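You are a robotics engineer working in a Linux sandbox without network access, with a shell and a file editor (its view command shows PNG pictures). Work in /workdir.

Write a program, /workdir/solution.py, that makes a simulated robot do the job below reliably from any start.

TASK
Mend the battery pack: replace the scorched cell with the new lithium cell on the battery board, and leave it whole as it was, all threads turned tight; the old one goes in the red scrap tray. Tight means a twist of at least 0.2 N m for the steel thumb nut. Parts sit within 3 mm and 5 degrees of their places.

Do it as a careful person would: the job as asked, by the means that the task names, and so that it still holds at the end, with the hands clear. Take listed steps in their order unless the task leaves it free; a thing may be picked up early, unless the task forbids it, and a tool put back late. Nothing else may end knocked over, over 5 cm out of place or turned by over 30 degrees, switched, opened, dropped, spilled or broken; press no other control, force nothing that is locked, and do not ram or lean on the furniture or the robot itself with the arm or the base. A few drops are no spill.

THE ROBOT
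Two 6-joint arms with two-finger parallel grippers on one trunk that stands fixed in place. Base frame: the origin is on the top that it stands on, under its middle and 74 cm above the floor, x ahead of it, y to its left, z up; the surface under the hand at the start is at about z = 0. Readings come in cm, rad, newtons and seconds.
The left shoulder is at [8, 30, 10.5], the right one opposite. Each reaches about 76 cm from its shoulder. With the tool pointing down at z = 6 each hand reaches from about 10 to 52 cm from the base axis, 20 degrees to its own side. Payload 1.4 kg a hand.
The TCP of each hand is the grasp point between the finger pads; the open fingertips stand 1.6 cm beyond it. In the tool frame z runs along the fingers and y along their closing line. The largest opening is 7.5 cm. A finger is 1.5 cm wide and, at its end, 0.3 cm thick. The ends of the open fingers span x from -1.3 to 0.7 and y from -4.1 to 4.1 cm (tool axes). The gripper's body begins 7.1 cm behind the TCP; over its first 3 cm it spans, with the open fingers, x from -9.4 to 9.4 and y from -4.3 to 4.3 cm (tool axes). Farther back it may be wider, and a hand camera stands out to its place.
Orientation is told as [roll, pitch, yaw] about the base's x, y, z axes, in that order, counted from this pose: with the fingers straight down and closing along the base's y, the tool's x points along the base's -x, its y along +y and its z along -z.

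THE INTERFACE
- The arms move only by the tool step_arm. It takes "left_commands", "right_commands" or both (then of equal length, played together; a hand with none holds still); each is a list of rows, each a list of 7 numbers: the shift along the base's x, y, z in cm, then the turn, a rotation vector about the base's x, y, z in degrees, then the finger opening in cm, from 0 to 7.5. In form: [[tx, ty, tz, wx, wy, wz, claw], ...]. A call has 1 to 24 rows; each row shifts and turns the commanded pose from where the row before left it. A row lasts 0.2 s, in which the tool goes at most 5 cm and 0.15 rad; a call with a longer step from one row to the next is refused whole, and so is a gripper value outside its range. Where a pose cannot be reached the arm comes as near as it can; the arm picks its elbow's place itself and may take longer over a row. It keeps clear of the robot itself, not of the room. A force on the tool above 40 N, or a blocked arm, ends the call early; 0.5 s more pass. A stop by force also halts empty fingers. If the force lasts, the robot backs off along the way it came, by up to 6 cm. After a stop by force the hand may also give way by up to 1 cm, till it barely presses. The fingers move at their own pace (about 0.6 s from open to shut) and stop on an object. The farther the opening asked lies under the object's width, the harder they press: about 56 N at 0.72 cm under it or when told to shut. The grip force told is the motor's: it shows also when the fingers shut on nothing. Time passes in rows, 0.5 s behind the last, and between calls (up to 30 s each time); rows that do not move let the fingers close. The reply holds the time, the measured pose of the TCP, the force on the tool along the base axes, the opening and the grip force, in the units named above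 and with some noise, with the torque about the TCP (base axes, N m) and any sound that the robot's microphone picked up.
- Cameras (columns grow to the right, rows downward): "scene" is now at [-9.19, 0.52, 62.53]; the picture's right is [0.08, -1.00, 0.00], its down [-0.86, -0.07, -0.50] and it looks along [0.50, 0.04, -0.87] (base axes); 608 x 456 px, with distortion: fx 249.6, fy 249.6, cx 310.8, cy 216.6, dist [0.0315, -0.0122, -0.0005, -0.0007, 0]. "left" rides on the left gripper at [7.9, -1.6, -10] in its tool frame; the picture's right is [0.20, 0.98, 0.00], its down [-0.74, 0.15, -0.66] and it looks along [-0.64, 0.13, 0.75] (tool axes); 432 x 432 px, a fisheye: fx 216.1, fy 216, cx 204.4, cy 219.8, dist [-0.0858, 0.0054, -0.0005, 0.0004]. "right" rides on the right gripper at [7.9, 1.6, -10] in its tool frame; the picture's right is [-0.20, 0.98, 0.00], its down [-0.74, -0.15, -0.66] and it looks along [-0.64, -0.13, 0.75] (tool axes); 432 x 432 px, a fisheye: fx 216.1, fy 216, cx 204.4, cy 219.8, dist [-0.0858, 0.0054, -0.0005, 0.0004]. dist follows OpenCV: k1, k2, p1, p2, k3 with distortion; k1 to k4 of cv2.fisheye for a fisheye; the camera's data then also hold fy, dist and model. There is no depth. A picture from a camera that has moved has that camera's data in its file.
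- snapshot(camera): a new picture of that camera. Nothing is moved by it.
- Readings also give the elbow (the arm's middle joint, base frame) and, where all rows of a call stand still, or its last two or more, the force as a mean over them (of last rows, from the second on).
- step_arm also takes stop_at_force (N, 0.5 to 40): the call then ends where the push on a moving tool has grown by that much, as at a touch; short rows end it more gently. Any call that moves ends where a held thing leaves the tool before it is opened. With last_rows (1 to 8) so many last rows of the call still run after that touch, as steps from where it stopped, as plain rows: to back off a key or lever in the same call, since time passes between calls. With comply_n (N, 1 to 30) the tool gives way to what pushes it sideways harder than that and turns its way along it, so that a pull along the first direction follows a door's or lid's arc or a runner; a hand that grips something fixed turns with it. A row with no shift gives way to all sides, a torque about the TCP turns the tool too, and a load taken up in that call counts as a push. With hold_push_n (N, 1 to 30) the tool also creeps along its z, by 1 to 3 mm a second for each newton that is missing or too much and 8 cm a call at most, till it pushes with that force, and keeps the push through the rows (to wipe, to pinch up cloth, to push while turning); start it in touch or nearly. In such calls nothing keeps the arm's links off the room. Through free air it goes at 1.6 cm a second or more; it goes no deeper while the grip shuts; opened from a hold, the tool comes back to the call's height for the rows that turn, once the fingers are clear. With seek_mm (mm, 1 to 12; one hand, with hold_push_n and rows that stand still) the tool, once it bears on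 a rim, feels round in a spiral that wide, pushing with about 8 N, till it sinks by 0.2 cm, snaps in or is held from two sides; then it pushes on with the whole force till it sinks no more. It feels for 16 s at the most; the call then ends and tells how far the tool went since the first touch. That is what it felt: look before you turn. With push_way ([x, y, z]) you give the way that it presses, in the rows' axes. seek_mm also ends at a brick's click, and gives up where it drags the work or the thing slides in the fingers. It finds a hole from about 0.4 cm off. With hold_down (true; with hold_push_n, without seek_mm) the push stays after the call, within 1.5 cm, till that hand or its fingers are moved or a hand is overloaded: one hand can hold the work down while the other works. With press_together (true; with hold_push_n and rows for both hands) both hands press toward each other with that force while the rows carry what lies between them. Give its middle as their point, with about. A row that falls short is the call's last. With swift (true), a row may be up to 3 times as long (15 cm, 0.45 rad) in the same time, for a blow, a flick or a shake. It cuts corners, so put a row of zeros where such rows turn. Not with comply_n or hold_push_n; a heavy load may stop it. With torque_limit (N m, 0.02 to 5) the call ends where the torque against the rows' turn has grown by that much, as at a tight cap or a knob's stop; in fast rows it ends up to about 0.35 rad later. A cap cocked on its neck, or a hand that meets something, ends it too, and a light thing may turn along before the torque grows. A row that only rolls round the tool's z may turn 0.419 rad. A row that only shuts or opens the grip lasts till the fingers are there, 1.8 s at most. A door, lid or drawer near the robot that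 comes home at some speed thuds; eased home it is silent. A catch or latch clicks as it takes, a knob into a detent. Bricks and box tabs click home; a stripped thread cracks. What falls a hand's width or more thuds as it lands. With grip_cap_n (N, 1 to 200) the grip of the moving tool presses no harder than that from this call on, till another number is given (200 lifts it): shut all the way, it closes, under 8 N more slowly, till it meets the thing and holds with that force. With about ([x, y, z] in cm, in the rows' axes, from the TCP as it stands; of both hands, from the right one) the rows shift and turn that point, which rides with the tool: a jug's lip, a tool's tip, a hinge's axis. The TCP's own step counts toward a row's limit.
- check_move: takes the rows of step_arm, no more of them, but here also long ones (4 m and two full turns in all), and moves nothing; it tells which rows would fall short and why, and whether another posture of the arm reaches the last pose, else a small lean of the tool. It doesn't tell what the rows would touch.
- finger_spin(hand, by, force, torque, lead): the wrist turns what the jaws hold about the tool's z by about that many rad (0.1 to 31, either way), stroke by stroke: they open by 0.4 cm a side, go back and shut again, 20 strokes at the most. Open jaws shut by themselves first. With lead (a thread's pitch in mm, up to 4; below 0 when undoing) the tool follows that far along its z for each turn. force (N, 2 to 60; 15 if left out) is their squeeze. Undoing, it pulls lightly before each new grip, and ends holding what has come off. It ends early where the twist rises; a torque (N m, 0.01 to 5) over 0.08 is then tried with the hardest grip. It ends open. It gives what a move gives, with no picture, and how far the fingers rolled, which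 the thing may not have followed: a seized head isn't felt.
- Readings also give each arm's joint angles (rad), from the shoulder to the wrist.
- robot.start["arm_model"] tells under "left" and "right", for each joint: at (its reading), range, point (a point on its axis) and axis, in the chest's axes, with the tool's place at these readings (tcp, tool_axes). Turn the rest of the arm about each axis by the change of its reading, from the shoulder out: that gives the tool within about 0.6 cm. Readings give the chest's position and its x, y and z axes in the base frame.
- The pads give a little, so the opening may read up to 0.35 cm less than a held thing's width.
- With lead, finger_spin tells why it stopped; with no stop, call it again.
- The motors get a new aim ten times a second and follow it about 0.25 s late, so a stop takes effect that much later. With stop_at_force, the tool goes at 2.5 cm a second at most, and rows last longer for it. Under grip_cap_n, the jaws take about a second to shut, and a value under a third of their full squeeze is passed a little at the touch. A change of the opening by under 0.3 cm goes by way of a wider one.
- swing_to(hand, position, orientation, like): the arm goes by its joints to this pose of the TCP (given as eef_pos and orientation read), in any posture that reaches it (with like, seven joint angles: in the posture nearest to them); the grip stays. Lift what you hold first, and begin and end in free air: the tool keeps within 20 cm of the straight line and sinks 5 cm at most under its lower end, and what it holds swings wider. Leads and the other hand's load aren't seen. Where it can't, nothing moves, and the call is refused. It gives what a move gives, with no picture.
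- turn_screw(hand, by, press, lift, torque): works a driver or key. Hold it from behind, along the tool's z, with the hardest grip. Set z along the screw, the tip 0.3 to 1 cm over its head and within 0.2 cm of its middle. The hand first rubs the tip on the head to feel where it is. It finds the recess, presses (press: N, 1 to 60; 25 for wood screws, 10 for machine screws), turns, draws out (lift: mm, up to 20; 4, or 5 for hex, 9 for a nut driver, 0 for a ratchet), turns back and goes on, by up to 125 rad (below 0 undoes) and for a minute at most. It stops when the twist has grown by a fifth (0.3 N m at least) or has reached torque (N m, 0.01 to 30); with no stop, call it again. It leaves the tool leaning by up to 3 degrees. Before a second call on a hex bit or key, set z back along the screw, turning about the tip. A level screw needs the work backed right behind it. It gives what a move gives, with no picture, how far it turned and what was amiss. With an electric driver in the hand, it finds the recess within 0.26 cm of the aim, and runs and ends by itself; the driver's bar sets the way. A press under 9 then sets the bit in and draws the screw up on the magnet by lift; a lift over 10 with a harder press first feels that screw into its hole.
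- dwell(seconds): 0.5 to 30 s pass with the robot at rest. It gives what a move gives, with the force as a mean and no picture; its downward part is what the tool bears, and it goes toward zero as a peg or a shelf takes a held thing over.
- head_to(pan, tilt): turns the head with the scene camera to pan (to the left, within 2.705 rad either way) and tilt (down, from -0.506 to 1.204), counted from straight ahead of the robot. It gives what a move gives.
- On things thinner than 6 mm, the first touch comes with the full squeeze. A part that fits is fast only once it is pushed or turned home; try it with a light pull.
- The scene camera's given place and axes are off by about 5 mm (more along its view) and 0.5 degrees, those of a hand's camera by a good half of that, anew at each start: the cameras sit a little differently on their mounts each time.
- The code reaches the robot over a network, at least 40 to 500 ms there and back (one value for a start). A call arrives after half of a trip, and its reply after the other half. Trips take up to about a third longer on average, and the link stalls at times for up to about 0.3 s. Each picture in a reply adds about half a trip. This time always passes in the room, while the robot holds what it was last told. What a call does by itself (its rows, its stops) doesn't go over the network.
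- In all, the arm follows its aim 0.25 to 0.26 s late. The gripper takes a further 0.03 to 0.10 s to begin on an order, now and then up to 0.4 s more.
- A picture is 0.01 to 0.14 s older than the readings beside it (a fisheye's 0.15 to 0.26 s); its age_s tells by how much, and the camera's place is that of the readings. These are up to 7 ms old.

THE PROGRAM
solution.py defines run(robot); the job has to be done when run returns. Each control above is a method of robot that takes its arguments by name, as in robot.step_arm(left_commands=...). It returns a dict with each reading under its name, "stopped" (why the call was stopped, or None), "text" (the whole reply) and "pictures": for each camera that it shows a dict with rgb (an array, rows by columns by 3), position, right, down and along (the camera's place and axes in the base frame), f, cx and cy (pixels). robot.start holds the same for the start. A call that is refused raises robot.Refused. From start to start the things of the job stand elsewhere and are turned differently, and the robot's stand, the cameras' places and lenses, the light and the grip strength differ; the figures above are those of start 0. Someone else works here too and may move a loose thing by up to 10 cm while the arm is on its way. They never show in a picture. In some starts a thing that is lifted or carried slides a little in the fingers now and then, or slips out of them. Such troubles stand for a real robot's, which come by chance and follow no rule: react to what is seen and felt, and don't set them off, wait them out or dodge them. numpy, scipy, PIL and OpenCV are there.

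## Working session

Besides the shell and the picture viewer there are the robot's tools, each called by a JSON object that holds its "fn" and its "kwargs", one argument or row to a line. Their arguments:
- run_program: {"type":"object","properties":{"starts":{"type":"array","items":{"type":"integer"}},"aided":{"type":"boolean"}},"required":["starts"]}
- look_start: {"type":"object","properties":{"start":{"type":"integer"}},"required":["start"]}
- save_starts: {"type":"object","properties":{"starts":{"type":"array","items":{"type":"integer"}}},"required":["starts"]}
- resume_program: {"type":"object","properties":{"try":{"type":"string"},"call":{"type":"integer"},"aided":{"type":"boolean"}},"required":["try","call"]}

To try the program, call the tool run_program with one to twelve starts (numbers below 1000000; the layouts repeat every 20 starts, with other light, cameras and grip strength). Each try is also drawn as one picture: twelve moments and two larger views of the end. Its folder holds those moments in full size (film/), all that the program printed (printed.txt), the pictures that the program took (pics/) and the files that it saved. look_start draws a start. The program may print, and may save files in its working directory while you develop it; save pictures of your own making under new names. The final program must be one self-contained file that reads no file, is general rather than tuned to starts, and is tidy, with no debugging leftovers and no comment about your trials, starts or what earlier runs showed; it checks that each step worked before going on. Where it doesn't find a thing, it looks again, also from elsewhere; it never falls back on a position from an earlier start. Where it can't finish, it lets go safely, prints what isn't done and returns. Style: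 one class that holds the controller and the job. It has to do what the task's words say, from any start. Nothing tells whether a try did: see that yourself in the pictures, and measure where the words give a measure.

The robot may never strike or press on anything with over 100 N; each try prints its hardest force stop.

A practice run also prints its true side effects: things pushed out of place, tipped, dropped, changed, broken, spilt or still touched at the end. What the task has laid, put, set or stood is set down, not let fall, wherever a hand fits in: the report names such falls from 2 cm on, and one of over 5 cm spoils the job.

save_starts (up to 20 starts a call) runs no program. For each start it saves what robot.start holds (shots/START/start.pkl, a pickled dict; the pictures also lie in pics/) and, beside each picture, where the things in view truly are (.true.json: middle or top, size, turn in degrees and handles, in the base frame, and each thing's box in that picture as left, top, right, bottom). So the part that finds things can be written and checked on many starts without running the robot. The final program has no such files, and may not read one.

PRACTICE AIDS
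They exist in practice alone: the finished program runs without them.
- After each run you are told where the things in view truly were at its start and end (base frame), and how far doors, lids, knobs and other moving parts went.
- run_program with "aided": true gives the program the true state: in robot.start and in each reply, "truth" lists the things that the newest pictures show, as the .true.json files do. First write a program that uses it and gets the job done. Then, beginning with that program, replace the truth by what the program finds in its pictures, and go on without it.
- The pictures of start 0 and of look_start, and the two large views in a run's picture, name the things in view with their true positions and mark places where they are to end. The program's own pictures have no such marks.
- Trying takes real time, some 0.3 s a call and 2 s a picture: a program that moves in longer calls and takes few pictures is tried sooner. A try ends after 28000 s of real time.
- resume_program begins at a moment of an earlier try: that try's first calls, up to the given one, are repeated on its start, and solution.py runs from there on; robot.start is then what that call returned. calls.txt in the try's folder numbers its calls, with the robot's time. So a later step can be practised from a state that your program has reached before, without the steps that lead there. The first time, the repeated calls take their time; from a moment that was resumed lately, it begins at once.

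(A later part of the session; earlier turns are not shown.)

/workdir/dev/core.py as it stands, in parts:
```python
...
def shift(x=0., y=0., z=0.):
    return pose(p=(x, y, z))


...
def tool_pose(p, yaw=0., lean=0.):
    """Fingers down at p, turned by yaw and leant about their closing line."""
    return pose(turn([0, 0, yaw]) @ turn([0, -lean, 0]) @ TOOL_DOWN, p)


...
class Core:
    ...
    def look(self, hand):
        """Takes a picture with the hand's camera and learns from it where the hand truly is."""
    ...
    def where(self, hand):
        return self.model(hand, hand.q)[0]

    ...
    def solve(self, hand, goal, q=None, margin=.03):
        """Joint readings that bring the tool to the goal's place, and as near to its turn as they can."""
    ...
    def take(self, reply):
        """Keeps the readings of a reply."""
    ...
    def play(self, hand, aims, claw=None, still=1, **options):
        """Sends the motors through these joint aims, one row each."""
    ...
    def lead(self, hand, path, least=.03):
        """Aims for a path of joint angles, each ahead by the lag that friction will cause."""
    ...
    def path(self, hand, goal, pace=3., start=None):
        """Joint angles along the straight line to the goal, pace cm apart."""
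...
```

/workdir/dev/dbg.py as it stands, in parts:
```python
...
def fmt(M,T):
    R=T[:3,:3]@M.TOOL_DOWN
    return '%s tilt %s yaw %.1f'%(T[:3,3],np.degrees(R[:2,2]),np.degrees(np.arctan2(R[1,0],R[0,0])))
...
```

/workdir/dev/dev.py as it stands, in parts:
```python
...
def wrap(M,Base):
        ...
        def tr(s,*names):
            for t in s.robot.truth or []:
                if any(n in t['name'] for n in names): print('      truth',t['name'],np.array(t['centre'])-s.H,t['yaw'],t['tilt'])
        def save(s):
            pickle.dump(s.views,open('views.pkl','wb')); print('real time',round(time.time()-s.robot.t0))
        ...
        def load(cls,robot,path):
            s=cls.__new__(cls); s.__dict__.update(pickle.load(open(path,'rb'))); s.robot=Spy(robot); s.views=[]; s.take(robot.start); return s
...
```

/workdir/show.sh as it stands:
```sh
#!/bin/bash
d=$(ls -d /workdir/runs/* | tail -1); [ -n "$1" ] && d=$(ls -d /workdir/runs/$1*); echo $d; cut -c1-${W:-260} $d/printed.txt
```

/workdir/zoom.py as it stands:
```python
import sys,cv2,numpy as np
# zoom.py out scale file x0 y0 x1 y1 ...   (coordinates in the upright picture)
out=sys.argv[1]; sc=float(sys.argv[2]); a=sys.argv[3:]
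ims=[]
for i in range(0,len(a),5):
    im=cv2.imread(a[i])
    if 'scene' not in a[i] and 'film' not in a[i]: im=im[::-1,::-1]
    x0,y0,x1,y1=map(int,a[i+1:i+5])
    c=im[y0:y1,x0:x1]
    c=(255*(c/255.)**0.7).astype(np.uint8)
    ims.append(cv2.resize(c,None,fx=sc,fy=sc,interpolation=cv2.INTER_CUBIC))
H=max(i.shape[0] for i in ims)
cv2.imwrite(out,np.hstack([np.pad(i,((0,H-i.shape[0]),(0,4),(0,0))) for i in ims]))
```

```bash
cd /workdir; W=330 ./show.sh 006; ls runs/006_start0 runs/006_start0/film
```

```text
/workdir/runs/006_start0
  board 1 417 0.89 [ 0.41 -0.11 -0.42] [-0.24 -0.1  -0.03  4.89  0.5  -0.01] doubt [0.03 0.04 0.05] [0.13 0.12 0.1  1.96 3.06 0.27]
 look 2 right 322 0.95 doubt 0.028 off [ 0.14 -0.33 -0.23] [ 1.07 -0.76  1.37] pack [-0.    0.07] 0.0 TCP [ -0.27 -19.67  14.  ] tilt [-1.92  1.18] yaw 2.0 w 7.49
  fingers 3 96 0.98 [-0.1  -0.26  0.23] [0.24 0.03 0.01] doubt [0.03 0.06 0.05] [0.16 0.2  0.21]
True
 look 4 right 270 0.95 doubt 0.045 off [-0.18 -0.05  0.15] [0.29 0.37 0.26] pack [-0.01  0.04] 0.2 TCP [ 0.3  -6.72 14.  ] tilt [0.49 0.25] yaw 124.8 w 4.19
  sweep [ 0.05 -6.9  13.72] tilt [0.41 0.96] yaw -44.6 want [-0.1  -6.65 13.95] [0.62 0.4  1.3  1.49 1.54 1.43] [1.5 1.4 1.8] [-0.02  0.05  0.01] 4.19 slack [ -4. -32.  28. -23.   4.  20.]
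 look 5 right 249 0.93 doubt 0.06 off [ 0.2  -0.04  0.03] [ 0.4  -0.38 -1.06] pack [-0.    0.06] 0.1 TCP [-0.15 -6.87 13.69] tilt [0.76 1.37] yaw -43.5 w 4.19
 look 6 right 226 0.93 doubt 0.062 off [-0.08  0.02  0.02] [0.27 0.11 0.48] pack [-0.01  0.06] 0.0 TCP [-0.14 -6.82 11.51] tilt [0.51 0.85] yaw -45.9 w 4.19
  sweep [ 0.2  -6.86 11.77] tilt [-0.43 -0.25] yaw 124.2 want [ 0.08 -6.87 11.7 ] [ 0.86  0.39  1.38  1.39  1.53 -1.28] [-0.1  1.6  3. ] [ 0.17 -0.19 -0.05] 2.55 slack [  9. -15.  16.  -4.  10. -27.]
 look 7 right 231 0.95 doubt 0.04 off [0.08 0.04 0.03] [ 0.1  -0.33  0.45] pack [0.   0.03] 0.0 TCP [ 0.11 -6.89 11.74] tilt [-0.1  -0.15] yaw 123.7 w 2.55
      truth steel thumb nut [ 0.   6.8 10.4] -90.0 0
      truth steel thumb nut [ 0.  -6.8 10.5] 80.0 0
STATE s0 at call 13
  sweep [-0.65 -6.5  11.51] tilt [ 2.08 -0.77] yaw -44.0 want [-0.1  -6.66 11.75] [0.62 0.38 1.43 1.38 1.49 1.43] [1.8 2.2 1.9] [ 0.01  0.   -0.01] 4.25 slack [ -6. -26.  13. -18.  19.  33.]
 look 8 right 196 0.91 doubt 0.057 off [ 0.12 -0.06  0.02] [-0.25 -0.13  0.04] pack [-0.01  0.04] 0.0 TCP [ 0.07 -6.57 11.45] tilt [ 0.17 -0.25] yaw -46.3 w 4.26
  sweep [ 0.   -6.71 11.61] tilt [ 0.3  -0.56] yaw 123.9 want [ 0.08 -6.88 11.8 ] [ 0.86  0.39  1.39  1.38  1.52 -1.29] [-0.2  2.   2.2] [ 0.22 -0.22 -0.05] 2.53 slack [  9. -19.  14.  -1.  -3. -32.]
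 look 9 right 226 0.93 doubt 0.04 off [-0.04  0.    0.03] [ 0.05  0.03 -0.19] pack [0.04 0.02] 0.1 TCP [ 0.04 -6.72 11.59] tilt [ 0.27 -0.52] yaw 124.1 w 2.53
      truth steel thumb nut [ 0.1  6.8 10.4] -90.0 0
      truth steel thumb nut [ 0.1 -6.8 10.5] -109.0 0
STATE s1 at call 20
  sweep [-0.34 -6.63 11.47] tilt [1.33 0.07] yaw -43.8 want [-0.05 -6.68 11.75] [0.62 0.39 1.41 1.38 1.52 1.43] [0.1 2.1 2.7] [ 0.01 -0.02  0.06] 4.16 slack [ -8. -31.  21. -20.  26.  33.]
 look 10 right 227 0.92 doubt 0.058 off [ 0.13 -0.07 -0.05] [-0.14 -0.44 -0.18] pack [0.03 0.03] 0.1 TCP [ 0.12 -6.72 11.48] tilt [-0.    0.07] yaw -45.6 w 4.15
  sweep [ 0.01 -6.68 11.55] tilt [ 0.56 -0.73] yaw 124.4 want [ 0.13 -6.89 11.8 ] [ 0.85  0.39  1.39  1.38  1.51 -1.29] [0.7 2.8 2.4] [-0.04 -0.25 -0.05] 2.59 slack [  9. -19.  12.  -0.   3. -23.]
 look 11 right 221 0.91 doubt 0.04 off [-0.01 -0.03 -0.01] [-0.04  0.06 -0.01] pack [0.06 0.01] 0.0 TCP [ 0.02 -6.65 11.56] tilt [ 0.5  -0.77] yaw 124.4 w 2.59
      truth steel thumb nut [ 0.1  6.8 10.4] -90.0 0
      truth steel thumb nut [ 0.1 -6.8 10.6] 63.0 0
STATE s2 at call 27
  sweep [-0.24 -6.7  11.52] tilt [1.17 0.31] yaw -44.2 want [-0.04 -6.68 11.85] [0.62 0.38 1.41 1.38 1.53 1.43] [0.6 2.4 1.9] [-0.04 -0.07  0.06] 4.17 slack [ -7. -32.  21. -20.  21.  28.]
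 look 12 right 228 0.92 doubt 0.058 off [ 0.03 -0.01  0.04] [ 0.09 -0.11 -0.02] pack [0.05 0.03] -0.0 TCP [ 0.21 -6.84 11.49] tilt [-0.3   0.17] yaw -45.7 w 4.17
  sweep [-0.01 -6.59 11.57] tilt [ 0.55 -1.01] yaw 124.4 want [ 0.13 -6.89 11.9 ] [ 0.85  0.39  1.39  1.38  1.51 -1.29] [0.1 1.7 2. ] [ 0.16 -0.14 -0.06] 2.52 slack [  8. -17.   6.   7.   6. -22.]
 look 13 right 226 0.93 doubt 0.04 off [ 0.01  0.   -0.  ] [-0.   -0.02  0.01] pack [ 0.09 -0.02] 0.2 TCP [-0.02 -6.59 11.57] tilt [ 0.57 -1.02] yaw 124.4 w 2.52
      truth steel thumb nut [ 0.1  6.7 10.4] -90.0 0
      truth steel thumb nut [ 0.1 -6.9 10.6] -127.0 0
STATE s3 at call 34
  sweep [-0.19 -6.76 11.44] tilt [1.12 0.1 ] yaw -44.1 want [ 0.   -6.72 11.85] [0.62 0.38 1.42 1.37 1.52 1.43] [0.5 1.8 2. ] [ 0.01 -0.06  0.04] 4.21 slack [ -6. -28.  12. -12.  23.  28.]
  sweep [ 0.03 -6.63 11.59] tilt [ 0.45 -0.81] yaw 124.6 want [ 0.2  -6.95 11.9 ] [ 0.86  0.39  1.39  1.38  1.51 -1.3 ] [0.2 2.2 2.3] [ 0.1  -0.14 -0.01] 2.53 slack [  6. -18.   8.   5.   2. -25.]
 look 14 right 230 0.95 doubt 0.04 off [ 0.01 -0.    0.01] [-0.03 -0.02 -0.17] pack [ 0.11 -0.05] 0.3 TCP [ 0.01 -6.63 11.58] tilt [ 0.47 -0.84] yaw 124.8 w 2.53
      truth steel thumb nut [ 0.1  6.7 10.4] -89.0 0
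      truth steel thumb nut [ 0.1 -6.9 10.7] 44.0 0
STATE s4 at call 40
  sweep [-0.02 -6.86 11.48] tilt [0.81 0.31] yaw -44.1 want [ 0.04 -6.75 11.95] [0.61 0.38 1.41 1.38 1.53 1.43] [0.8 1.4 1.9] [ 0.03 -0.03  0.04] 4.23 slack [ -5. -28.  12.  -9.  17.  28.]
  sweep [ 0.09 -6.71 12.  ] tilt [ 0.42 -1.04] yaw 125.1 want [ 0.23 -6.97 12.  ] [ 0.85  0.39  1.38  1.39  1.51 -1.31] [0.4 1.9 4.1] [ 0.09  0.07 -0.08] 2.59 slack [  8. -13.  14.  -3.   4. -16.]
 look 15 right 226 0.93 doubt 0.04 off [ 0.05 -0.05 -0.02] [-0.09  0.    0.24] pack [ 0.13 -0.06] 0.3 TCP [ 0.04 -6.66 12.02] tilt [ 0.42 -1.13] yaw 124.8 w 2.59
      truth steel thumb nut [ 0.1  6.7 10.4] -89.0 0
      truth steel thumb nut [ 0.2 -6.9 10.7] -144.0 0
STATE s5 at call 46
  sweep [-0.09 -6.73 11.46] tilt [0.82 0.35] yaw -44.0 want [ 0.06 -6.75 11.95] [0.62 0.38 1.41 1.38 1.53 1.43] [1.3 1.9 1.5] [0.03 0.   0.02] 4.18 slack [ -9. -29.  12.  -9.  17.  24.]
  sweep [ 0.08 -6.72 11.93] tilt [ 0.44 -0.96] yaw 124.7 want [ 0.26 -6.98 12.  ] [ 0.85  0.39  1.38  1.39  1.51 -1.3 ] [-0.1  2.1  3.9] [ 0.03  0.07 -0.05] 2.54 slack [  8. -15.  14.  -2.   4. -25.]
 look 16 right 229 0.94 doubt 0.04 off [-0.03  0.04 -0.01] [ 0.01 -0.01 -0.14] pack [ 0.14 -0.08] 0.4 TCP [ 0.11 -6.75 11.94] tilt [ 0.45 -0.94] yaw 124.8 w 2.54
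      truth steel thumb nut [ 0.1  6.7 10.4] -89.0 0
      truth steel thumb nut [ 0.2 -6.9 10.8] 26.0 0
STATE s6 at call 52
  sweep [-0.03 -6.81 11.45] tilt [0.71 0.53] yaw -43.8 want [ 0.07 -6.77 12.05] [0.62 0.39 1.41 1.38 1.53 1.42] [1.5 2.1 1.4] [0.04 0.01 0.06] 4.26 slack [ -9. -30.  10.  -6.  13.  26.]
  sweep [ 0.13 -6.8  12.01] tilt [ 0.26 -0.86] yaw 124.9 want [ 0.27 -7.   12.1 ] [ 0.85  0.39  1.38  1.39  1.52 -1.3 ] [0.7 1.  4.2] [ 0.02  0.04 -0.05] 2.5 slack [  8. -13.   9.   1.   0. -22.]
 look 17 right 233 0.94 doubt 0.04 off [-0.02  0.03 -0.01] [-0.01 -0.01 -0.04] pack [ 0.14 -0.1 ] 0.3 TCP [ 0.15 -6.84 12.02] tilt [ 0.28 -0.87] yaw 124.9 w 2.5
      truth steel thumb nut [ 0.1  6.7 10.4] -89.0 0
      truth steel thumb nut [ 0.2 -6.9 10.8] -162.0 0
STATE s7 at call 58
  sweep [ 0.03 -6.81 11.47] tilt [0.51 0.34] yaw -44.6 want [ 0.06 -6.79 12.05] [0.62 0.38 1.42 1.37 1.53 1.44] [-0.2  2.1  1. ] [0.01 0.02 0.01] 4.22 slack [ -8. -26.   4.  -0.  13.  15.]
  sweep [ 0.13 -6.78 11.81] tilt [ 0.42 -0.9 ] yaw 124.7 want [ 0.26 -7.02 12.1 ] [ 0.85  0.39  1.38  1.39  1.51 -1.3 ] [0.7 1.  3.9] [-0.01 -0.01 -0.02] 2.6 slack [  9. -15.   5.   6.   3. -23.]
 look 18 right 233 0.95 doubt 0.039 off [ 0.01  0.01 -0.01] [ 0.11  0.12 -0.02] pack [ 0.16 -0.13] 0.4 TCP [ 0.13 -6.79 11.83] tilt [ 0.3 -0.8] yaw 124.7 w 2.6
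      truth steel thumb nut [ 0.1  6.6 10.4] -89.0 0
      truth steel thumb nut [ 0.2 -7.  10.9] 9.0 0
STATE s8 at call 64
  sweep [ 0.   -6.87 11.48] tilt [0.73 0.31] yaw -43.8 want [ 0.1  -6.82 12.15] [0.61 0.38 1.41 1.38 1.53 1.42] [1.2 2.1 2.1] [0.   0.04 0.04] 4.17 slack [ -7. -28.   3.   0.  16.  28.]
  sweep [ 0.55 -6.94 11.72] tilt [ 0.24 -0.54] yaw 124.6 want [ 0.29 -7.05 12.2 ] [ 0.84  0.4   1.37  1.39  1.52 -1.31] [ 0.8 -0.5  1.7] [ 0.32 -0.12 -0.04] 2.57 slack [ 16. -25.   9.   9.  -3. -18.]
 look 19 right 230 0.93 doubt 0.039 off [-0.04  0.03  0.04] [0.04 0.13 0.1 ] pack [ 0.38 -0.21] 1.8 TCP [ 0.59 -6.96 11.68] tilt [ 0.11 -0.51] yaw 124.5 w 2.57
      truth steel thumb nut [ 0.2  6.5 10.4] -88.0 0
      truth steel thumb nut [ 0.6 -7.1 10.9] 180.0 0
STATE s9 at call 70
  sweep [ 0.36 -6.87 11.48] tilt [1.01 0.45] yaw -42.2 want [ 0.49 -6.9  12.15] [0.61 0.41 1.38 1.39 1.53 1.39] [1.4 1.5 1.3] [0.02 0.01 0.05] 4.17 slack [ -9. -34.  12.  -8.  17.  29.]
  sweep [ 0.62 -6.93 12.14] tilt [ 0.32 -0.92] yaw 126.0 want [ 0.69 -7.13 12.2 ] [ 0.84  0.4   1.36  1.4   1.51 -1.34] [-0.1  1.4  4. ] [ 0.22 -0.21 -0.05] 2.51 slack [ 10. -15.  14.  -1.   2. -25.]
 look 20 right 238 0.94 doubt 0.04 off [ 0.04 -0.03 -0.02] [-0.13 -0.08  0.21] pack [ 0.41 -0.22] 2.0 TCP [ 0.58 -6.9  12.16] tilt [ 0.39 -1.05] yaw 125.8 w 2.51
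      truth steel thumb nut [ 0.2  6.5 10.4] -88.0 0
      truth steel thumb nut [ 0.6 -7.1 11. ] -9.0 0
STATE s10 at call 76
  sweep [ 0.52 -6.97 11.47] tilt [0.77 0.37] yaw -42.1 want [ 0.53 -6.92 12.25] [0.61 0.4  1.38 1.39 1.53 1.38] [1.7 1.2 2. ] [0.   0.08 0.04] 4.19 slack [ -6. -31.   4.   2.  16.  31.]
  sweep [ 0.89 -7.03 11.99] tilt [ 0.16 -0.63] yaw 126.6 want [ 0.73 -7.14 12.3 ] [ 0.83  0.4   1.36  1.4   1.52 -1.35] [1.6 2.4 5. ] [-0.03  0.11 -0.02] 2.56 slack [ 14. -19.   9.   6.  -3. -14.]
 look 21 right 236 0.92 doubt 0.039 off [-0.04  0.03  0.  ] [0.06 0.1  0.1 ] pack [ 0.58 -0.3 ] 3.0 TCP [ 0.93 -7.06 11.99] tilt [ 0.06 -0.57] yaw 126.5 w 2.56
      truth steel thumb nut [ 0.2  6.4 10.4] -87.0 0
      truth steel thumb nut [ 0.9 -7.1 11. ] 163.0 0
STATE s11 at call 82
  sweep [ 0.69 -6.98 11.46] tilt [1.02 0.36] yaw -41.2 want [ 0.83 -6.99 12.25] [0.6  0.42 1.37 1.39 1.53 1.36] [1.2 1.9 0.5] [-0.01 -0.04  0.04] 4.13 slack [ -8. -31.   3.  -1.  18.  26.]
  sweep [ 1.12 -7.06 11.87] tilt [ 0.16 -0.5 ] yaw 127.3 want [ 1.03 -7.21 12.3 ] [ 0.83  0.4   1.36  1.4   1.52 -1.37] [0.2 1.2 2.4] [ 0.04 -0.06 -0.03] 2.59 slack [ 11. -21.   6.   9.  -5. -22.]
 look 22 right 239 0.94 doubt 0.039 off [ 0.01 -0.01 -0.01] [-0.03 -0.08 -0.13] pack [ 0.66 -0.35] 3.7 TCP [ 1.11 -7.05 11.87] tilt [ 0.24 -0.53] yaw 127.5 w 2.59
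      truth steel thumb nut [ 0.2  6.4 10.4] -86.0 0
      truth steel thumb nut [ 1.1 -7.2 11. ] -26.0 0
STATE s12 at call 88
  sweep [ 0.84 -7.08 11.47] tilt [0.88 0.23] yaw -40.5 want [ 0.99 -7.04 12.25] [0.6  0.42 1.36 1.39 1.53 1.35] [1.1 2.4 2.6] [0.04 0.05 0.02] 4.19 slack [ -7. -27.  -3.   4.  19.  28.]
  sweep [ 0.93 -6.77 11.61] tilt [ 0.77 -1.71] yaw 124.4 want [ 1.19 -7.25 12.3 ] [ 0.83  0.41  1.36  1.38  1.5  -1.32] [0.1 2.5 2.4] [-0.01 -0.09 -0.73] 2.56 slack [  9. -24.   4.  22.  17. -88.]
 look 23 right 232 0.94 doubt 0.041 off [ 0.04 -0.02  0.03] [-0.09 -0.17 -0.09] pack [ 0.63 -0.37] 4.2 TCP [ 0.89 -6.74 11.58] tilt [ 0.94 -1.8 ] yaw 124.5 w 2.56
      truth steel thumb nut [ 0.1  6.4 10.4] -85.0 0
      truth steel thumb nut [ 1.1 -7.2 11. ] 72.0 0
STATE s13 at call 94
  sweep [ 1.   -7.1  11.48] tilt [0.71 0.38] yaw -40.6 want [ 1.02 -7.05 12.25] [0.6  0.42 1.36 1.39 1.53 1.35] [1.6 1.6 0.4] [0.   0.01 0.06] 4.25 slack [ -6. -28.   0.   3.  15.  19.]
real time 440
runs/006_start0:
calls.txt
d001_board.jpg
d002_look.jpg
d003_fingers.jpg
d004_look.jpg
d005_look.jpg
d006_look.jpg
d007_look.jpg
d008_look.jpg
d009_look.jpg
d010_look.jpg
d011_look.jpg
d012_look.jpg
d013_look.jpg
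d014_look.jpg
d015_look.jpg
d016_look.jpg
d017_look.jpg
d018_look.jpg
d019_look.jpg
d020_look.jpg
d021_look.jpg
d022_look.jpg
d023_look.jpg
film
film.png
pics
printed.txt
solution.py
state_s0.pkl
state_s1.pkl
state_s10.pkl
state_s11.pkl
state_s12.pkl
state_s13.pkl
state_s2.pkl
state_s3.pkl
state_s4.pkl
state_s5.pkl
state_s6.pkl
state_s7.pkl
state_s8.pkl
state_s9.pkl
views.pkl

runs/006_start0/film:
00_0s.png
01_14s.png
02_39s.png
03_54s.png
04_69s.png
05_90s.png
06_106s.png
07_129s.png
08_144s.png
09_165s.png
10_201s.png
11_225s.png
```

View /workdir/start0/pics/000_scene.png

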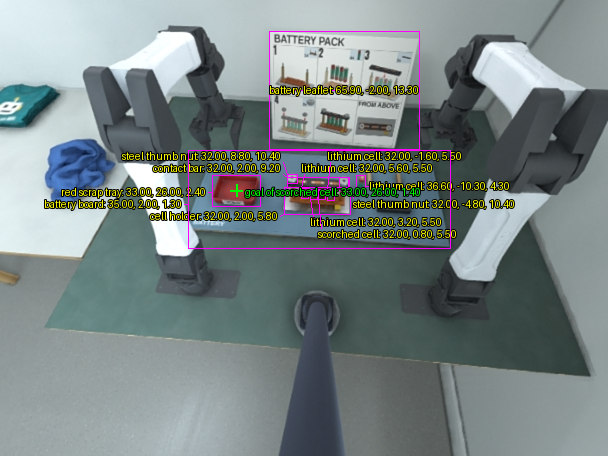

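```bash
cd /workdir; cut -c1-250 runs/006_start0/calls.txt | sed -n '1,30p;84,100p'; python3 zoom.py v/a.png 3 runs/006_start0/pics/$(ls runs/006_start0/pics | grep png | tail -2 | head -1) 130 150 330 330 runs/006_start0/pics/$(ls runs/006_start0/pics | grep png | tail -1) 130 150 330 330; ls runs/006_start0/pics | tail -4
```

```text
1 2.7 s step_arm
2 2.8 s snapshot
3 7.9 s step_arm
4 8.0 s snapshot
5 13.5 s step_arm
6 13.6 s snapshot
7 15.1 s step_arm
8 15.3 s snapshot
9 16.2 s step_arm
10 17.0 s step_arm
11 18.4 s step_arm
12 23.7 s step_arm
13 23.8 s snapshot
14 24.9 s step_arm
15 30.3 s step_arm
16 31.3 s step_arm
17 31.4 s snapshot
18 33.5 s step_arm
19 38.9 s step_arm
20 39.0 s snapshot
21 40.1 s step_arm
22 45.6 s step_arm
23 46.4 s step_arm
24 46.5 s snapshot
25 48.5 s step_arm
26 54.1 s step_arm
27 54.2 s snapshot
28 55.3 s step_arm
29 60.8 s step_arm
30 61.6 s step_arm
84 193.4 s step_arm
85 194.2 s step_arm
86 195.8 s step_arm
87 201.3 s step_arm
88 201.4 s snapshot
89 202.5 s step_arm
90 207.9 s step_arm
91 208.7 s step_arm
92 210.7 s step_arm
93 216.1 s step_arm
94 216.2 s snapshot
95 217.3 s step_arm
96 222.8 s step_arm
97 223.6 s step_arm
98 224.5 s step_arm
112_right.json
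112_right.png
119_right.json
119_right.png
```

View /workdir/v/a.png

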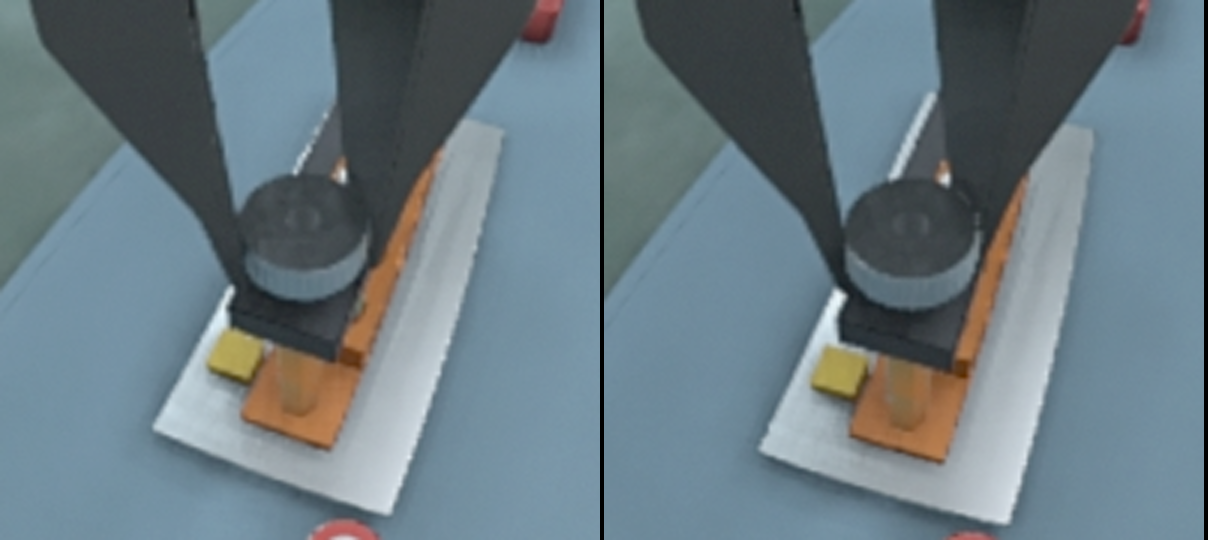

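```bash
cd /workdir; cat > solution.py <<'EOF'
import sys; sys.path.insert(0,'/workdir/dev')
import core as M
from core import *
from dev import *
def run(robot):
    c=wrap(M,Core).load(robot,'/workdir/runs/006_start0/state_s12.pkl')
    try: go(c)
    finally: c.save()
def go(c):
    robot=c.robot; c.quiet=True
    h=c.hands[1]
    def P(tag): print(tag,fmt(M,c.where(h)),'q',np.round(1000*h.q),'w',h.width,h.squeeze,'F',h.force,'M',h.moment)
    def rows(tag,rs,**k):
        r=c.take(robot.step_arm(right_commands=rs,**k)); P(tag); return r
    P('start')
    for i in range(3):
        rows('open',[[0]*6+[4.2]]*2)
        rows('shut',[[0]*6+[1.9]]*3)
    c.look(h); c.tr('nut')
    for i in range(8):
        rows('up',[[0,0,.25,0,0,0,1.9],[0]*6+[1.9],[0]*6+[1.9]])
        if i%2: c.look(h); c.tr('nut','holder')
    for i in range(8):
        rows('down',[[0,0,-.25,0,0,0,1.9],[0]*6+[1.9],[0]*6+[1.9]])
    c.look(h); c.tr('nut','holder')
EOF
```

```text
(no output)
```

{"fn": "resume_program", "kwargs": {
  "try": "006_start0",
  "call": 88,
  "aided": true
}}

```text
start 0: the program ran to its end; ended at 232 s after 28 calls; force stops 0; side effects: pk nut1 is still touched; picture: runs/007_start0/film.png
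truly, at the start (base frame, cm): lithium cell middle [32.0, 5.6, 5.5], turned -90.0 degrees; lithium cell middle [32.0, 3.2, 5.5], turned -90.0 degrees; lithium cell middle [36.6, -10.3, 4.3], turned -96.0 degrees; lithium cell middle [32.0, -1.6, 5.5], turned -90.0 degrees; contact bar middle [32.0, 2.0, 9.2], turned -90.0 degrees; steel thumb nut middle [32.0, 8.8, 10.4], turned -90.0 degrees; steel thumb nut middle [32.0, -4.8, 10.4], turned -90.0 degrees; scorched cell middle [32.0, 0.8, 5.5], turned -90.0 degrees; scrap top [33.0, 26.0, 1.4], turned -90.0 degrees; red scrap tray middle [33.0, 26.0, 2.4], turned -90.0 degrees; cell holder middle [32.0, 2.0, 5.8], turned -90.0 degrees; battery board middle [35.0, 2.0, 1.3], turned -90.0 degrees; battery leaflet middle [65.9, -2.0, 13.3], turned -92.0 degrees
truly, at the end (base frame, cm): lithium cell middle [32.4, 5.2, 5.5], turned -87.0 degrees; lithium cell middle [32.6, 2.8, 5.5], turned -87.0 degrees; lithium cell middle [36.6, -10.3, 4.3], turned -96.0 degrees; lithium cell middle [32.9, -2.0, 5.5], turned -87.0 degrees; contact bar middle [32.7, 1.6, 9.2], turned -86.0 degrees; steel thumb nut middle [32.2, 8.4, 10.4], turned -86.0 degrees; steel thumb nut middle [33.0, -5.2, 11.0], turned -26.0 degrees; scorched cell middle [32.7, 0.4, 5.5], turned -87.0 degrees; scrap top [33.0, 26.0, 1.4], turned -90.0 degrees; cell holder middle [32.6, 1.6, 5.8], turned -87.0 degrees; red scrap tray middle [33.0, 26.0, 2.4], turned -90.0 degrees; battery board middle [35.0, 2.0, 1.3], turned -90.0 degrees; battery leaflet middle [65.9, -2.0, 13.3], turned -92.0 degrees
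M [ 0.01 -0.01 -0.02]
 look 26 right 243 0.93 doubt 0.041 off [-0.03 -0.02  0.  ] [-0.07  0.06 -0.12] pack [ 0.65 -0.35] 3.8 TCP [ 0.96 -7.15 12.71] tilt [ 0.48 -0.29] yaw 129.2 w 2.58
      truth steel thumb nut [ 0.2  6.4 10.4] -86.0 0
      truth steel thumb nut [ 1.  -7.3 11.9] -26.0 0
      truth cell holder [ 0.7 -0.4  5.8] -86.0 0
up [ 0.97 -7.15 12.94] tilt [ 0.46 -0.29] yaw 129.2 q [  831.   401.  1323.  1446.  1520. -1394.] w 2.58 55.4 F [-0.8 -1.8 -1.5] M [ 0.   -0.02  0.03]
up [ 0.93 -7.2  13.17] tilt [ 0.54 -0.3 ] yaw 129.2 q [  831.   401.  1315.  1456.  1519. -1394.] w 2.58 55.7 F [-1.3 -0.4 -2.3] M [-0.01 -0.01 -0.02]
 look 27 right 251 0.94 doubt 0.042 off [ 0.01 -0.01  0.  ] [ 0.06  0.01 -0.02] pack [ 0.67 -0.36] 3.7 TCP [ 0.93 -7.18 13.16] tilt [ 0.53 -0.24] yaw 129.2 w 2.58
      truth steel thumb nut [ 0.2  6.4 10.4] -86.0 0
      truth steel thumb nut [ 0.9 -7.3 12.4] -26.0 0
      truth cell holder [ 0.7 -0.4  5.8] -86.0 0
down [ 0.93 -7.15 13.17] tilt [ 0.41 -0.28] yaw 129.2 q [  832.   400.  1316.  1453.  1520. -1394.] w 2.58 55.1 F [-0.8  0.1 -1.2] M [-0.05 -0.01 -0.01]
down [ 1.   -7.09 13.16] tilt [ 0.35 -0.48] yaw 129.2 q [  831.   401.  1315.  1450.  1519. -1395.] w 2.58 55.5 F [ 0.9  0.3 -0.4] M [-0.06 -0.03  0.  ]
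down [ 1.11 -6.95 13.13] tilt [ 0.03 -0.73] yaw 129.1 q [  832.   401.  1315.  1443.  1520. -1392.] w 2.58 55.5 F [0.2 0.8 0.6] M [-0.02  0.02 -0.01]
down [ 1.04 -6.96 12.81] tilt [ 0.21 -0.59] yaw 129.2 q [  833.   402.  1328.  1434.  1519. -1393.] w 2.58 55.1 F [0.9 1.2 0.2] M [-0.02  0.02 -0.03]
down [ 1.05 -6.95 12.52] tilt [ 0.22 -0.6 ] yaw 129.2 q [  833.   401.  1340.  1422.  1519. -1393.] w 2.58 55.6 F [ 1.4  1.5 -0.3] M [-0.02  0.01  0.04]
down [ 1.07 -6.93 12.29] tilt [ 0.14 -0.67] yaw 129.2 q [  833.   400.  1350.  1411.  1520. -1392.] w 2.58 55.3 F [0.7 2.5 0.5] M [-0.04 -0.01 -0.01]
down [ 1.04 -6.96 12.01] tilt [ 0.16 -0.52] yaw 129.1 q [  834.   400.  1362.  1401.  1521. -1391.] w 2.58 55.4 F [1.8 1.  0.8] M [ 0.   -0.01 -0.02]
down [ 1.03 -7.01 11.82] tilt [ 0.3  -0.41] yaw 129.1 q [  833.   401.  1368.  1397.  1521. -1392.] w 2.58 55.6 F [0.  1.7 2.2] M [ 0.21 -0.24  0.05]
 look 28 right 244 0.95 doubt 0.039 off [ 0.02  0.05 -0.  ] [ 0.11  0.01 -0.18] pack [ 0.63 -0.36] 3.5 TCP [ 1.01 -7.07 11.82] tilt [ 0.29 -0.3 ] yaw 129.3 w 2.58
      truth steel thumb nut [ 0.2  6.4 10.4] -86.0 0
      truth steel thumb nut [ 1.  -7.2 11. ] -26.0 0
      truth cell holder [ 0.6 -0.4  5.8] -87.0 0
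real time 37
```

```bash
cd /workdir; W=230 ./show.sh 007 | head -32
```

```text
/workdir/runs/007_start0
start [ 1.11 -7.04 11.89] tilt [ 0.32 -0.44] yaw 127.7 q [  830.   406.  1358.  1401.  1520. -1377.] w 2.6 55.1 F [1.8 1.9 2.9] M [ 0.03 -0.07 -0.03]
open [ 1.11 -7.02 11.86] tilt [ 0.33 -0.4 ] yaw 128.5 q [  831.   405.  1361.  1400.  1521. -1390.] w 4.18 0.1 F [0.1 0.4 1. ] M [-0.03 -0.03 -0.05]
shut [ 1.08 -7.07 11.86] tilt [ 0.33 -0.39] yaw 128.6 q [  831.   402.  1365.  1399.  1521. -1392.] w 2.58 54.9 F [1.8 2.3 3. ] M [-0.04  0.07 -0.03]
open [ 1.08 -7.06 11.85] tilt [ 0.33 -0.39] yaw 128.6 q [  831.   403.  1365.  1398.  1521. -1392.] w 4.19 0.0 F [ 0.6 -0.4  0.6] M [-0.01 -0.01  0.  ]
shut [ 1.08 -7.06 11.84] tilt [ 0.33 -0.39] yaw 128.6 q [  831.   403.  1366.  1398.  1521. -1392.] w 2.58 55.3 F [0.3 0.4 0.1] M [-0.01  0.01 -0.02]
open [ 1.07 -7.06 11.84] tilt [ 0.33 -0.39] yaw 128.6 q [  831.   402.  1366.  1398.  1521. -1392.] w 4.18 0.1 F [ 1.  -0.1 -0.2] M [ 0.   -0.02 -0.01]
shut [ 1.07 -7.06 11.84] tilt [ 0.33 -0.39] yaw 128.6 q [  831.   402.  1366.  1398.  1521. -1392.] w 2.58 55.7 F [1.1 1.3 0.6] M [-0.04  0.02  0.01]
 look 23 right 244 0.95 doubt 0.039 off [-0.    0.01  0.02] [-0.02 -0.   -0.46] pack [ 0.67 -0.35] 3.7 TCP [ 1.07 -7.07 11.82] tilt [ 0.34 -0.41] yaw 129.1 w 2.58
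      truth steel thumb nut [ 0.2  6.4 10.4] -86.0 0
      truth steel thumb nut [ 1.1 -7.2 11. ] -26.0 0
up [ 1.06 -7.09 11.82] tilt [ 0.34 -0.4 ] yaw 128.9 q [  831.   401.  1368.  1397.  1521. -1392.] w 2.58 55.2 F [ 0.1 -0.3 -0.7] M [ 0.    0.   -0.02]
up [ 1.02 -7.13 11.84] tilt [ 0.47 -0.3 ] yaw 128.9 q [  831.   402.  1366.  1401.  1520. -1393.] w 2.58 55.5 F [-1.2 -0.8 -0.8] M [-0.01  0.   -0.03]
 look 24 right 244 0.95 doubt 0.039 off [-0.02 -0.04  0.01] [-0.06  0.07 -0.18] pack [ 0.66 -0.35] 3.6 TCP [ 1.04 -7.09 11.83] tilt [ 0.41 -0.35] yaw 129.1 w 2.58
      truth steel thumb nut [ 0.2  6.4 10.4] -86.0 0
      truth steel thumb nut [ 1.1 -7.2 11. ] -26.0 0
      truth cell holder [ 0.7 -0.4  5.8] -86.0 0
up [ 1.   -7.13 11.95] tilt [ 0.43 -0.33] yaw 129.0 q [  831.   401.  1364.  1405.  1520. -1392.] w 2.58 54.9 F [-0.7 -1.2 -2. ] M [-0.02  0.    0.  ]
up [ 0.97 -7.18 12.36] tilt [ 0.52 -0.25] yaw 129.0 q [  831.   401.  1347.  1424.  1520. -1393.] w 2.58 55.9 F [-1.2 -1.1 -1.6] M [ 0.01 -0.03  0.  ]
 look 25 right 245 0.94 doubt 0.04 off [-0.   -0.02  0.  ] [ 0.04 -0.02 -0.14] pack [ 0.67 -0.35] 3.7 TCP [ 0.98 -7.16 12.36] tilt [ 0.54 -0.21] yaw 129.1 w 2.58
      truth steel thumb nut [ 0.2  6.4 10.4] -86.0 0
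      truth steel thumb nut [ 1.  -7.3 11.6] -26.0 0
      truth cell holder [ 0.7 -0.4  5.8] -86.0 0
up [ 0.94 -7.18 12.46] tilt [ 0.54 -0.22] yaw 129.1 q [  831.   400.  1344.  1427.  1520. -1393.] w 2.58 55.5 F [-0.7 -1.3 -1.4] M [ 0.   -0.02  0.01]
up [ 0.93 -7.17 12.71] tilt [ 0.54 -0.22] yaw 129.1 q [  831.   401.  1333.  1437.  1520. -1392.] w 2.58 55.7 F [-1.4 -0.8 -1.4] M [ 0.01 -0.01 -0.02]
 look 26 right 243 0.93 doubt 0.041 off [-0.03 -0.02  0.  ] [-0.07  0.06 -0.12] pack [ 0.65 -0.35] 3.8 TCP [ 0.96 -7.15 12.71] tilt [ 0.48 -0.29] yaw 129.2 w 2.58
      truth steel thumb nut [ 0.2  6.4 10.4] -86.0 0
      truth steel thumb nut [ 1.  -7.3 11.9] -26.0 0
      truth cell holder [ 0.7 -0.4  5.8] -86.0 0
up [ 0.97 -7.15 12.94] tilt [ 0.46 -0.29] yaw 129.2 q [  831.   401.  1323.  1446.  1520. -1394.] w 2.58 55.4 F [-0.8 -1.8 -1.5] M [ 0.   -0.02  0.03]
up [ 0.93 -7.2  13.17] tilt [ 0.54 -0.3 ] yaw 129.2 q [  831.   401.  1315.  1456.  1519. -1394.] w 2.58 55.7 F [-1.3 -0.4 -2.3] M [-0.01 -0.01 -0.02]
 look 27 right 251 0.94 doubt 0.042 off [ 0.01 -0.01  0.  ] [ 0.06  0.01 -0.02] pack [ 0.67 -0.36] 3.7 TCP [ 0.93 -7.18 13.16] tilt [ 0.53 -0.24] yaw 129.2 w 2.58
```

```bash
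cd /workdir; cat > solution.py <<'EOF'
import sys; sys.path.insert(0,'/workdir/dev')
import core as M
from core import *
from dev import *
def run(robot):
    c=wrap(M,Core)(robot)
    try: go(c)
    finally: c.save()
def go(c):
    robot=c.robot; c.quiet=True
    c.board=shift(32,2,0)
    h=c.hands[1]
    def P(tag): print(tag,fmt(M,c.where(h)),'q',np.round(1000*h.q),'slack',np.round(1000*h.slack),'F',h.force)
    def at(yaw,z): return shift(0,-16,z)@tool_pose((0,0,0),np.radians(yaw))
    def go_(y0,y1,z0,z1,n,lead=False):
        path=[];q=h.q
        for s in np.linspace(0,1,n+1)[1:]:
            q=c.solve(h,at(y0+s*(y1-y0),z0+s*(z1-z0)),q); path.append(q)
        c.play(h,c.lead(h,path) if lead else path)
    P('start')
    c.play(h,c.path(h,at(-45,14))); P('there')
    for k in range(4):
        go_(-45,125,14,14,22); P('fwd')
        go_(125,-45,14,14,22); P('back')
    print('with stills')
    for k in range(2):
        go_(-45,125,14,14,22); P('fwd')
        c.play(h,[],claw=4.2,still=1);c.play(h,[],claw=1.9,still=3); P('  still')
        go_(125,-45,14,14,22); P('back')
        c.play(h,[],claw=4.2,still=1);c.play(h,[],claw=1.9,still=3); P('  still')
    print('lead')
    for k in range(4):
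        go_(-45,125,14,14,22,True); P('fwd')
        go_(125,-45,14,14,22,True); P('back')
    print('in parts')
    ys=np.linspace(-45,125,7)
    for a,b in zip(ys,ys[1:]): go_(a,b,14,14,4); P('f%4d'%b)
    for a,b in zip(ys[::-1],ys[::-1][1:]): go_(a,b,14,14,4); P('b%4d'%b)
    print('swing')
    T=c.board@at(-45,14)
    for k in range(2):
        r=c.take(robot.swing_to(hand='right',position=T[:3,3].tolist(),orientation=[0,0,-np.pi/4])); print(r['text']); h.slack=c.solve(h,at(-45,14))-h.q; P('swung')
        go_(-45,125,14,14,22); P('fwd')
        go_(125,-45,14,14,22); P('back')
EOF
```

```text
(no output)
```

{"fn": "run_program", "kwargs": {
  "starts": [0]
}}

```text
start 0: the program ran to its end; ended at 161 s after 47 calls; force stops 0; side effects: none; picture: runs/008_start0/film.png
truly, at the start (base frame, cm): lithium cell middle [32.0, 5.6, 5.5], turned -90.0 degrees; lithium cell middle [32.0, 3.2, 5.5], turned -90.0 degrees; lithium cell middle [36.6, -10.3, 4.3], turned -96.0 degrees; lithium cell middle [32.0, -1.6, 5.5], turned -90.0 degrees; contact bar middle [32.0, 2.0, 9.2], turned -90.0 degrees; steel thumb nut middle [32.0, 8.8, 10.4], turned -90.0 degrees; steel thumb nut middle [32.0, -4.8, 10.4], turned -90.0 degrees; scorched cell middle [32.0, 0.8, 5.5], turned -90.0 degrees; scrap top [33.0, 26.0, 1.4], turned -90.0 degrees; red scrap tray middle [33.0, 26.0, 2.4], turned -90.0 degrees; cell holder middle [32.0, 2.0, 5.8], turned -90.0 degrees; battery board middle [35.0, 2.0, 1.3], turned -90.0 degrees; battery leaflet middle [65.9, -2.0, 13.3], turned -92.0 degrees
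truly, at the end (base frame, cm): lithium cell middle [32.0, 5.6, 5.5], turned -90.0 degrees; lithium cell middle [32.0, 3.2, 5.5], turned -90.0 degrees; lithium cell middle [36.6, -10.3, 4.3], turned -96.0 degrees; lithium cell middle [32.0, -1.6, 5.5], turned -90.0 degrees; contact bar middle [32.0, 2.0, 9.2], turned -90.0 degrees; steel thumb nut middle [32.0, 8.8, 10.4], turned -90.0 degrees; steel thumb nut middle [32.0, -4.8, 10.4], turned -90.0 degrees; scorched cell middle [32.0, 0.8, 5.5], turned -90.0 degrees; scrap top [33.0, 26.0, 1.4], turned -90.0 degrees; red scrap tray middle [33.0, 26.0, 2.4], turned -90.0 degrees; cell holder middle [32.0, 2.0, 5.8], turned -90.0 degrees; battery board middle [35.0, 2.0, 1.3], turned -90.0 degrees; battery leaflet middle [65.9, -2.0, 13.3], turned -92.0 degrees
006, 0.005]
left_contact_force: [-0.3, -0.3, -0.1]
left_moment: [-0.02, -0.01, 0.02]
left_gripper_width: 7.51
left_grip_force: 0.0
left_joint angles: [0.01, 0.435, 0.0, 1.325, 1.388, 1.559, 0.016]
left_elbow: [18.94, 29.78, 34.17]
right_eef_pos: [31.97, -13.73, 13.73]
right_orientation: [-0.017, 0.007, -0.771]
right_contact_force: [1.6, 1.2, 0.7]
right_moment: [-0.01, -0.01, 0.01]
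right_gripper_width: 1.9
right_grip_force: 0.1
right_joint angles: [0.426, 0.201, 0.0, 1.557, 1.403, 1.571, 1.197]
right_elbow: [12.36, -26.74, 36.21]
chest position: [0.0, -0.01, 10.5]
chest axes: [[1.0, 0.0, 0.0], [0.0, 1.0, 0.0], [0.0, 0.0, 1.0]]
head pan, tilt: [0.077, 1.051]
swung [ -0.03 -15.73  13.73] tilt [0.97 0.42] yaw -44.2 q [ 426.  200. 1558. 1402. 1570. 1197.] slack [ -9. -22.  14. -11.   0.   6.] F [1.6 1.2 0.7]
fwd [  0.1  -16.1   13.77] tilt [0.64 0.28] yaw 123.4 q [  689.   145.  1619.  1389.  1567. -1465.] slack [  7. -16.   9.  -5.   3. -21.] F [1.9 1.4 0.9]
back [ -0.04 -15.91  13.79] tilt [0.84 0.31] yaw -43.5 q [ 421.  196. 1560. 1401. 1570. 1180.] slack [ -4. -18.  12.  -9.   1.  23.] F [2.  1.1 0.6]
   #45 swing_to {'hand': 'right', 'position': [32.0, -14.0, 14.0], 'orientation': [0, 0, -0.7853981633974483]} | None |  | w 1.9 g 0.0 F [2.3, 0.6, 0.1] M [0.0, 0.02, 0.02] t 150.8
clock: 150.8
left_eef_pos: [39.79, 29.37, 11.74]
left_orientation: [-0.012, 0.006, 0.005]
left_contact_force: [0.3, -0.3, -0.4]
left_moment: [0.01, 0.05, -0.02]
left_gripper_width: 7.51
left_grip_force: 0.2
left_joint angles: [0.01, 0.435, 0.0, 1.325, 1.388, 1.559, 0.016]
left_elbow: [18.94, 29.78, 34.17]
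right_eef_pos: [32.02, -13.87, 13.76]
right_orientation: [-0.012, 0.007, -0.768]
right_contact_force: [2.3, 0.6, 0.1]
right_moment: [0.0, 0.02, 0.02]
right_gripper_width: 1.9
right_grip_force: 0.0
right_joint angles: [0.421, 0.195, 0.0, 1.56, 1.4, 1.569, 1.187]
right_elbow: [12.52, -27.05, 36.48]
chest position: [0.0, -0.01, 10.5]
chest axes: [[1.0, 0.0, 0.0], [0.0, 1.0, 0.0], [0.0, 0.0, 1.0]]
head pan, tilt: [0.077, 1.051]
swung [  0.02 -15.87  13.76] tilt [0.77 0.22] yaw -44.0 q [ 420.  195. 1562. 1398. 1569. 1188.] slack [ -3. -18.  10.  -6.   2.  14.] F [2.3 0.6 0.1]
fwd [  0.09 -16.11  13.82] tilt [0.73 0.35] yaw 123.4 q [  689.   146.  1616.  1393.  1567. -1465.] slack [  7. -17.  13.  -9.   3. -21.] F [1.3 1.3 1.2]
back [ -0.01 -15.85  13.8 ] tilt [1.   0.31] yaw -43.3 q [ 422.  201. 1554. 1405. 1569. 1178.] slack [ -5. -23.  18. -13.   2.  25.] F [2.9 0.7 0.5]
real time 97
```

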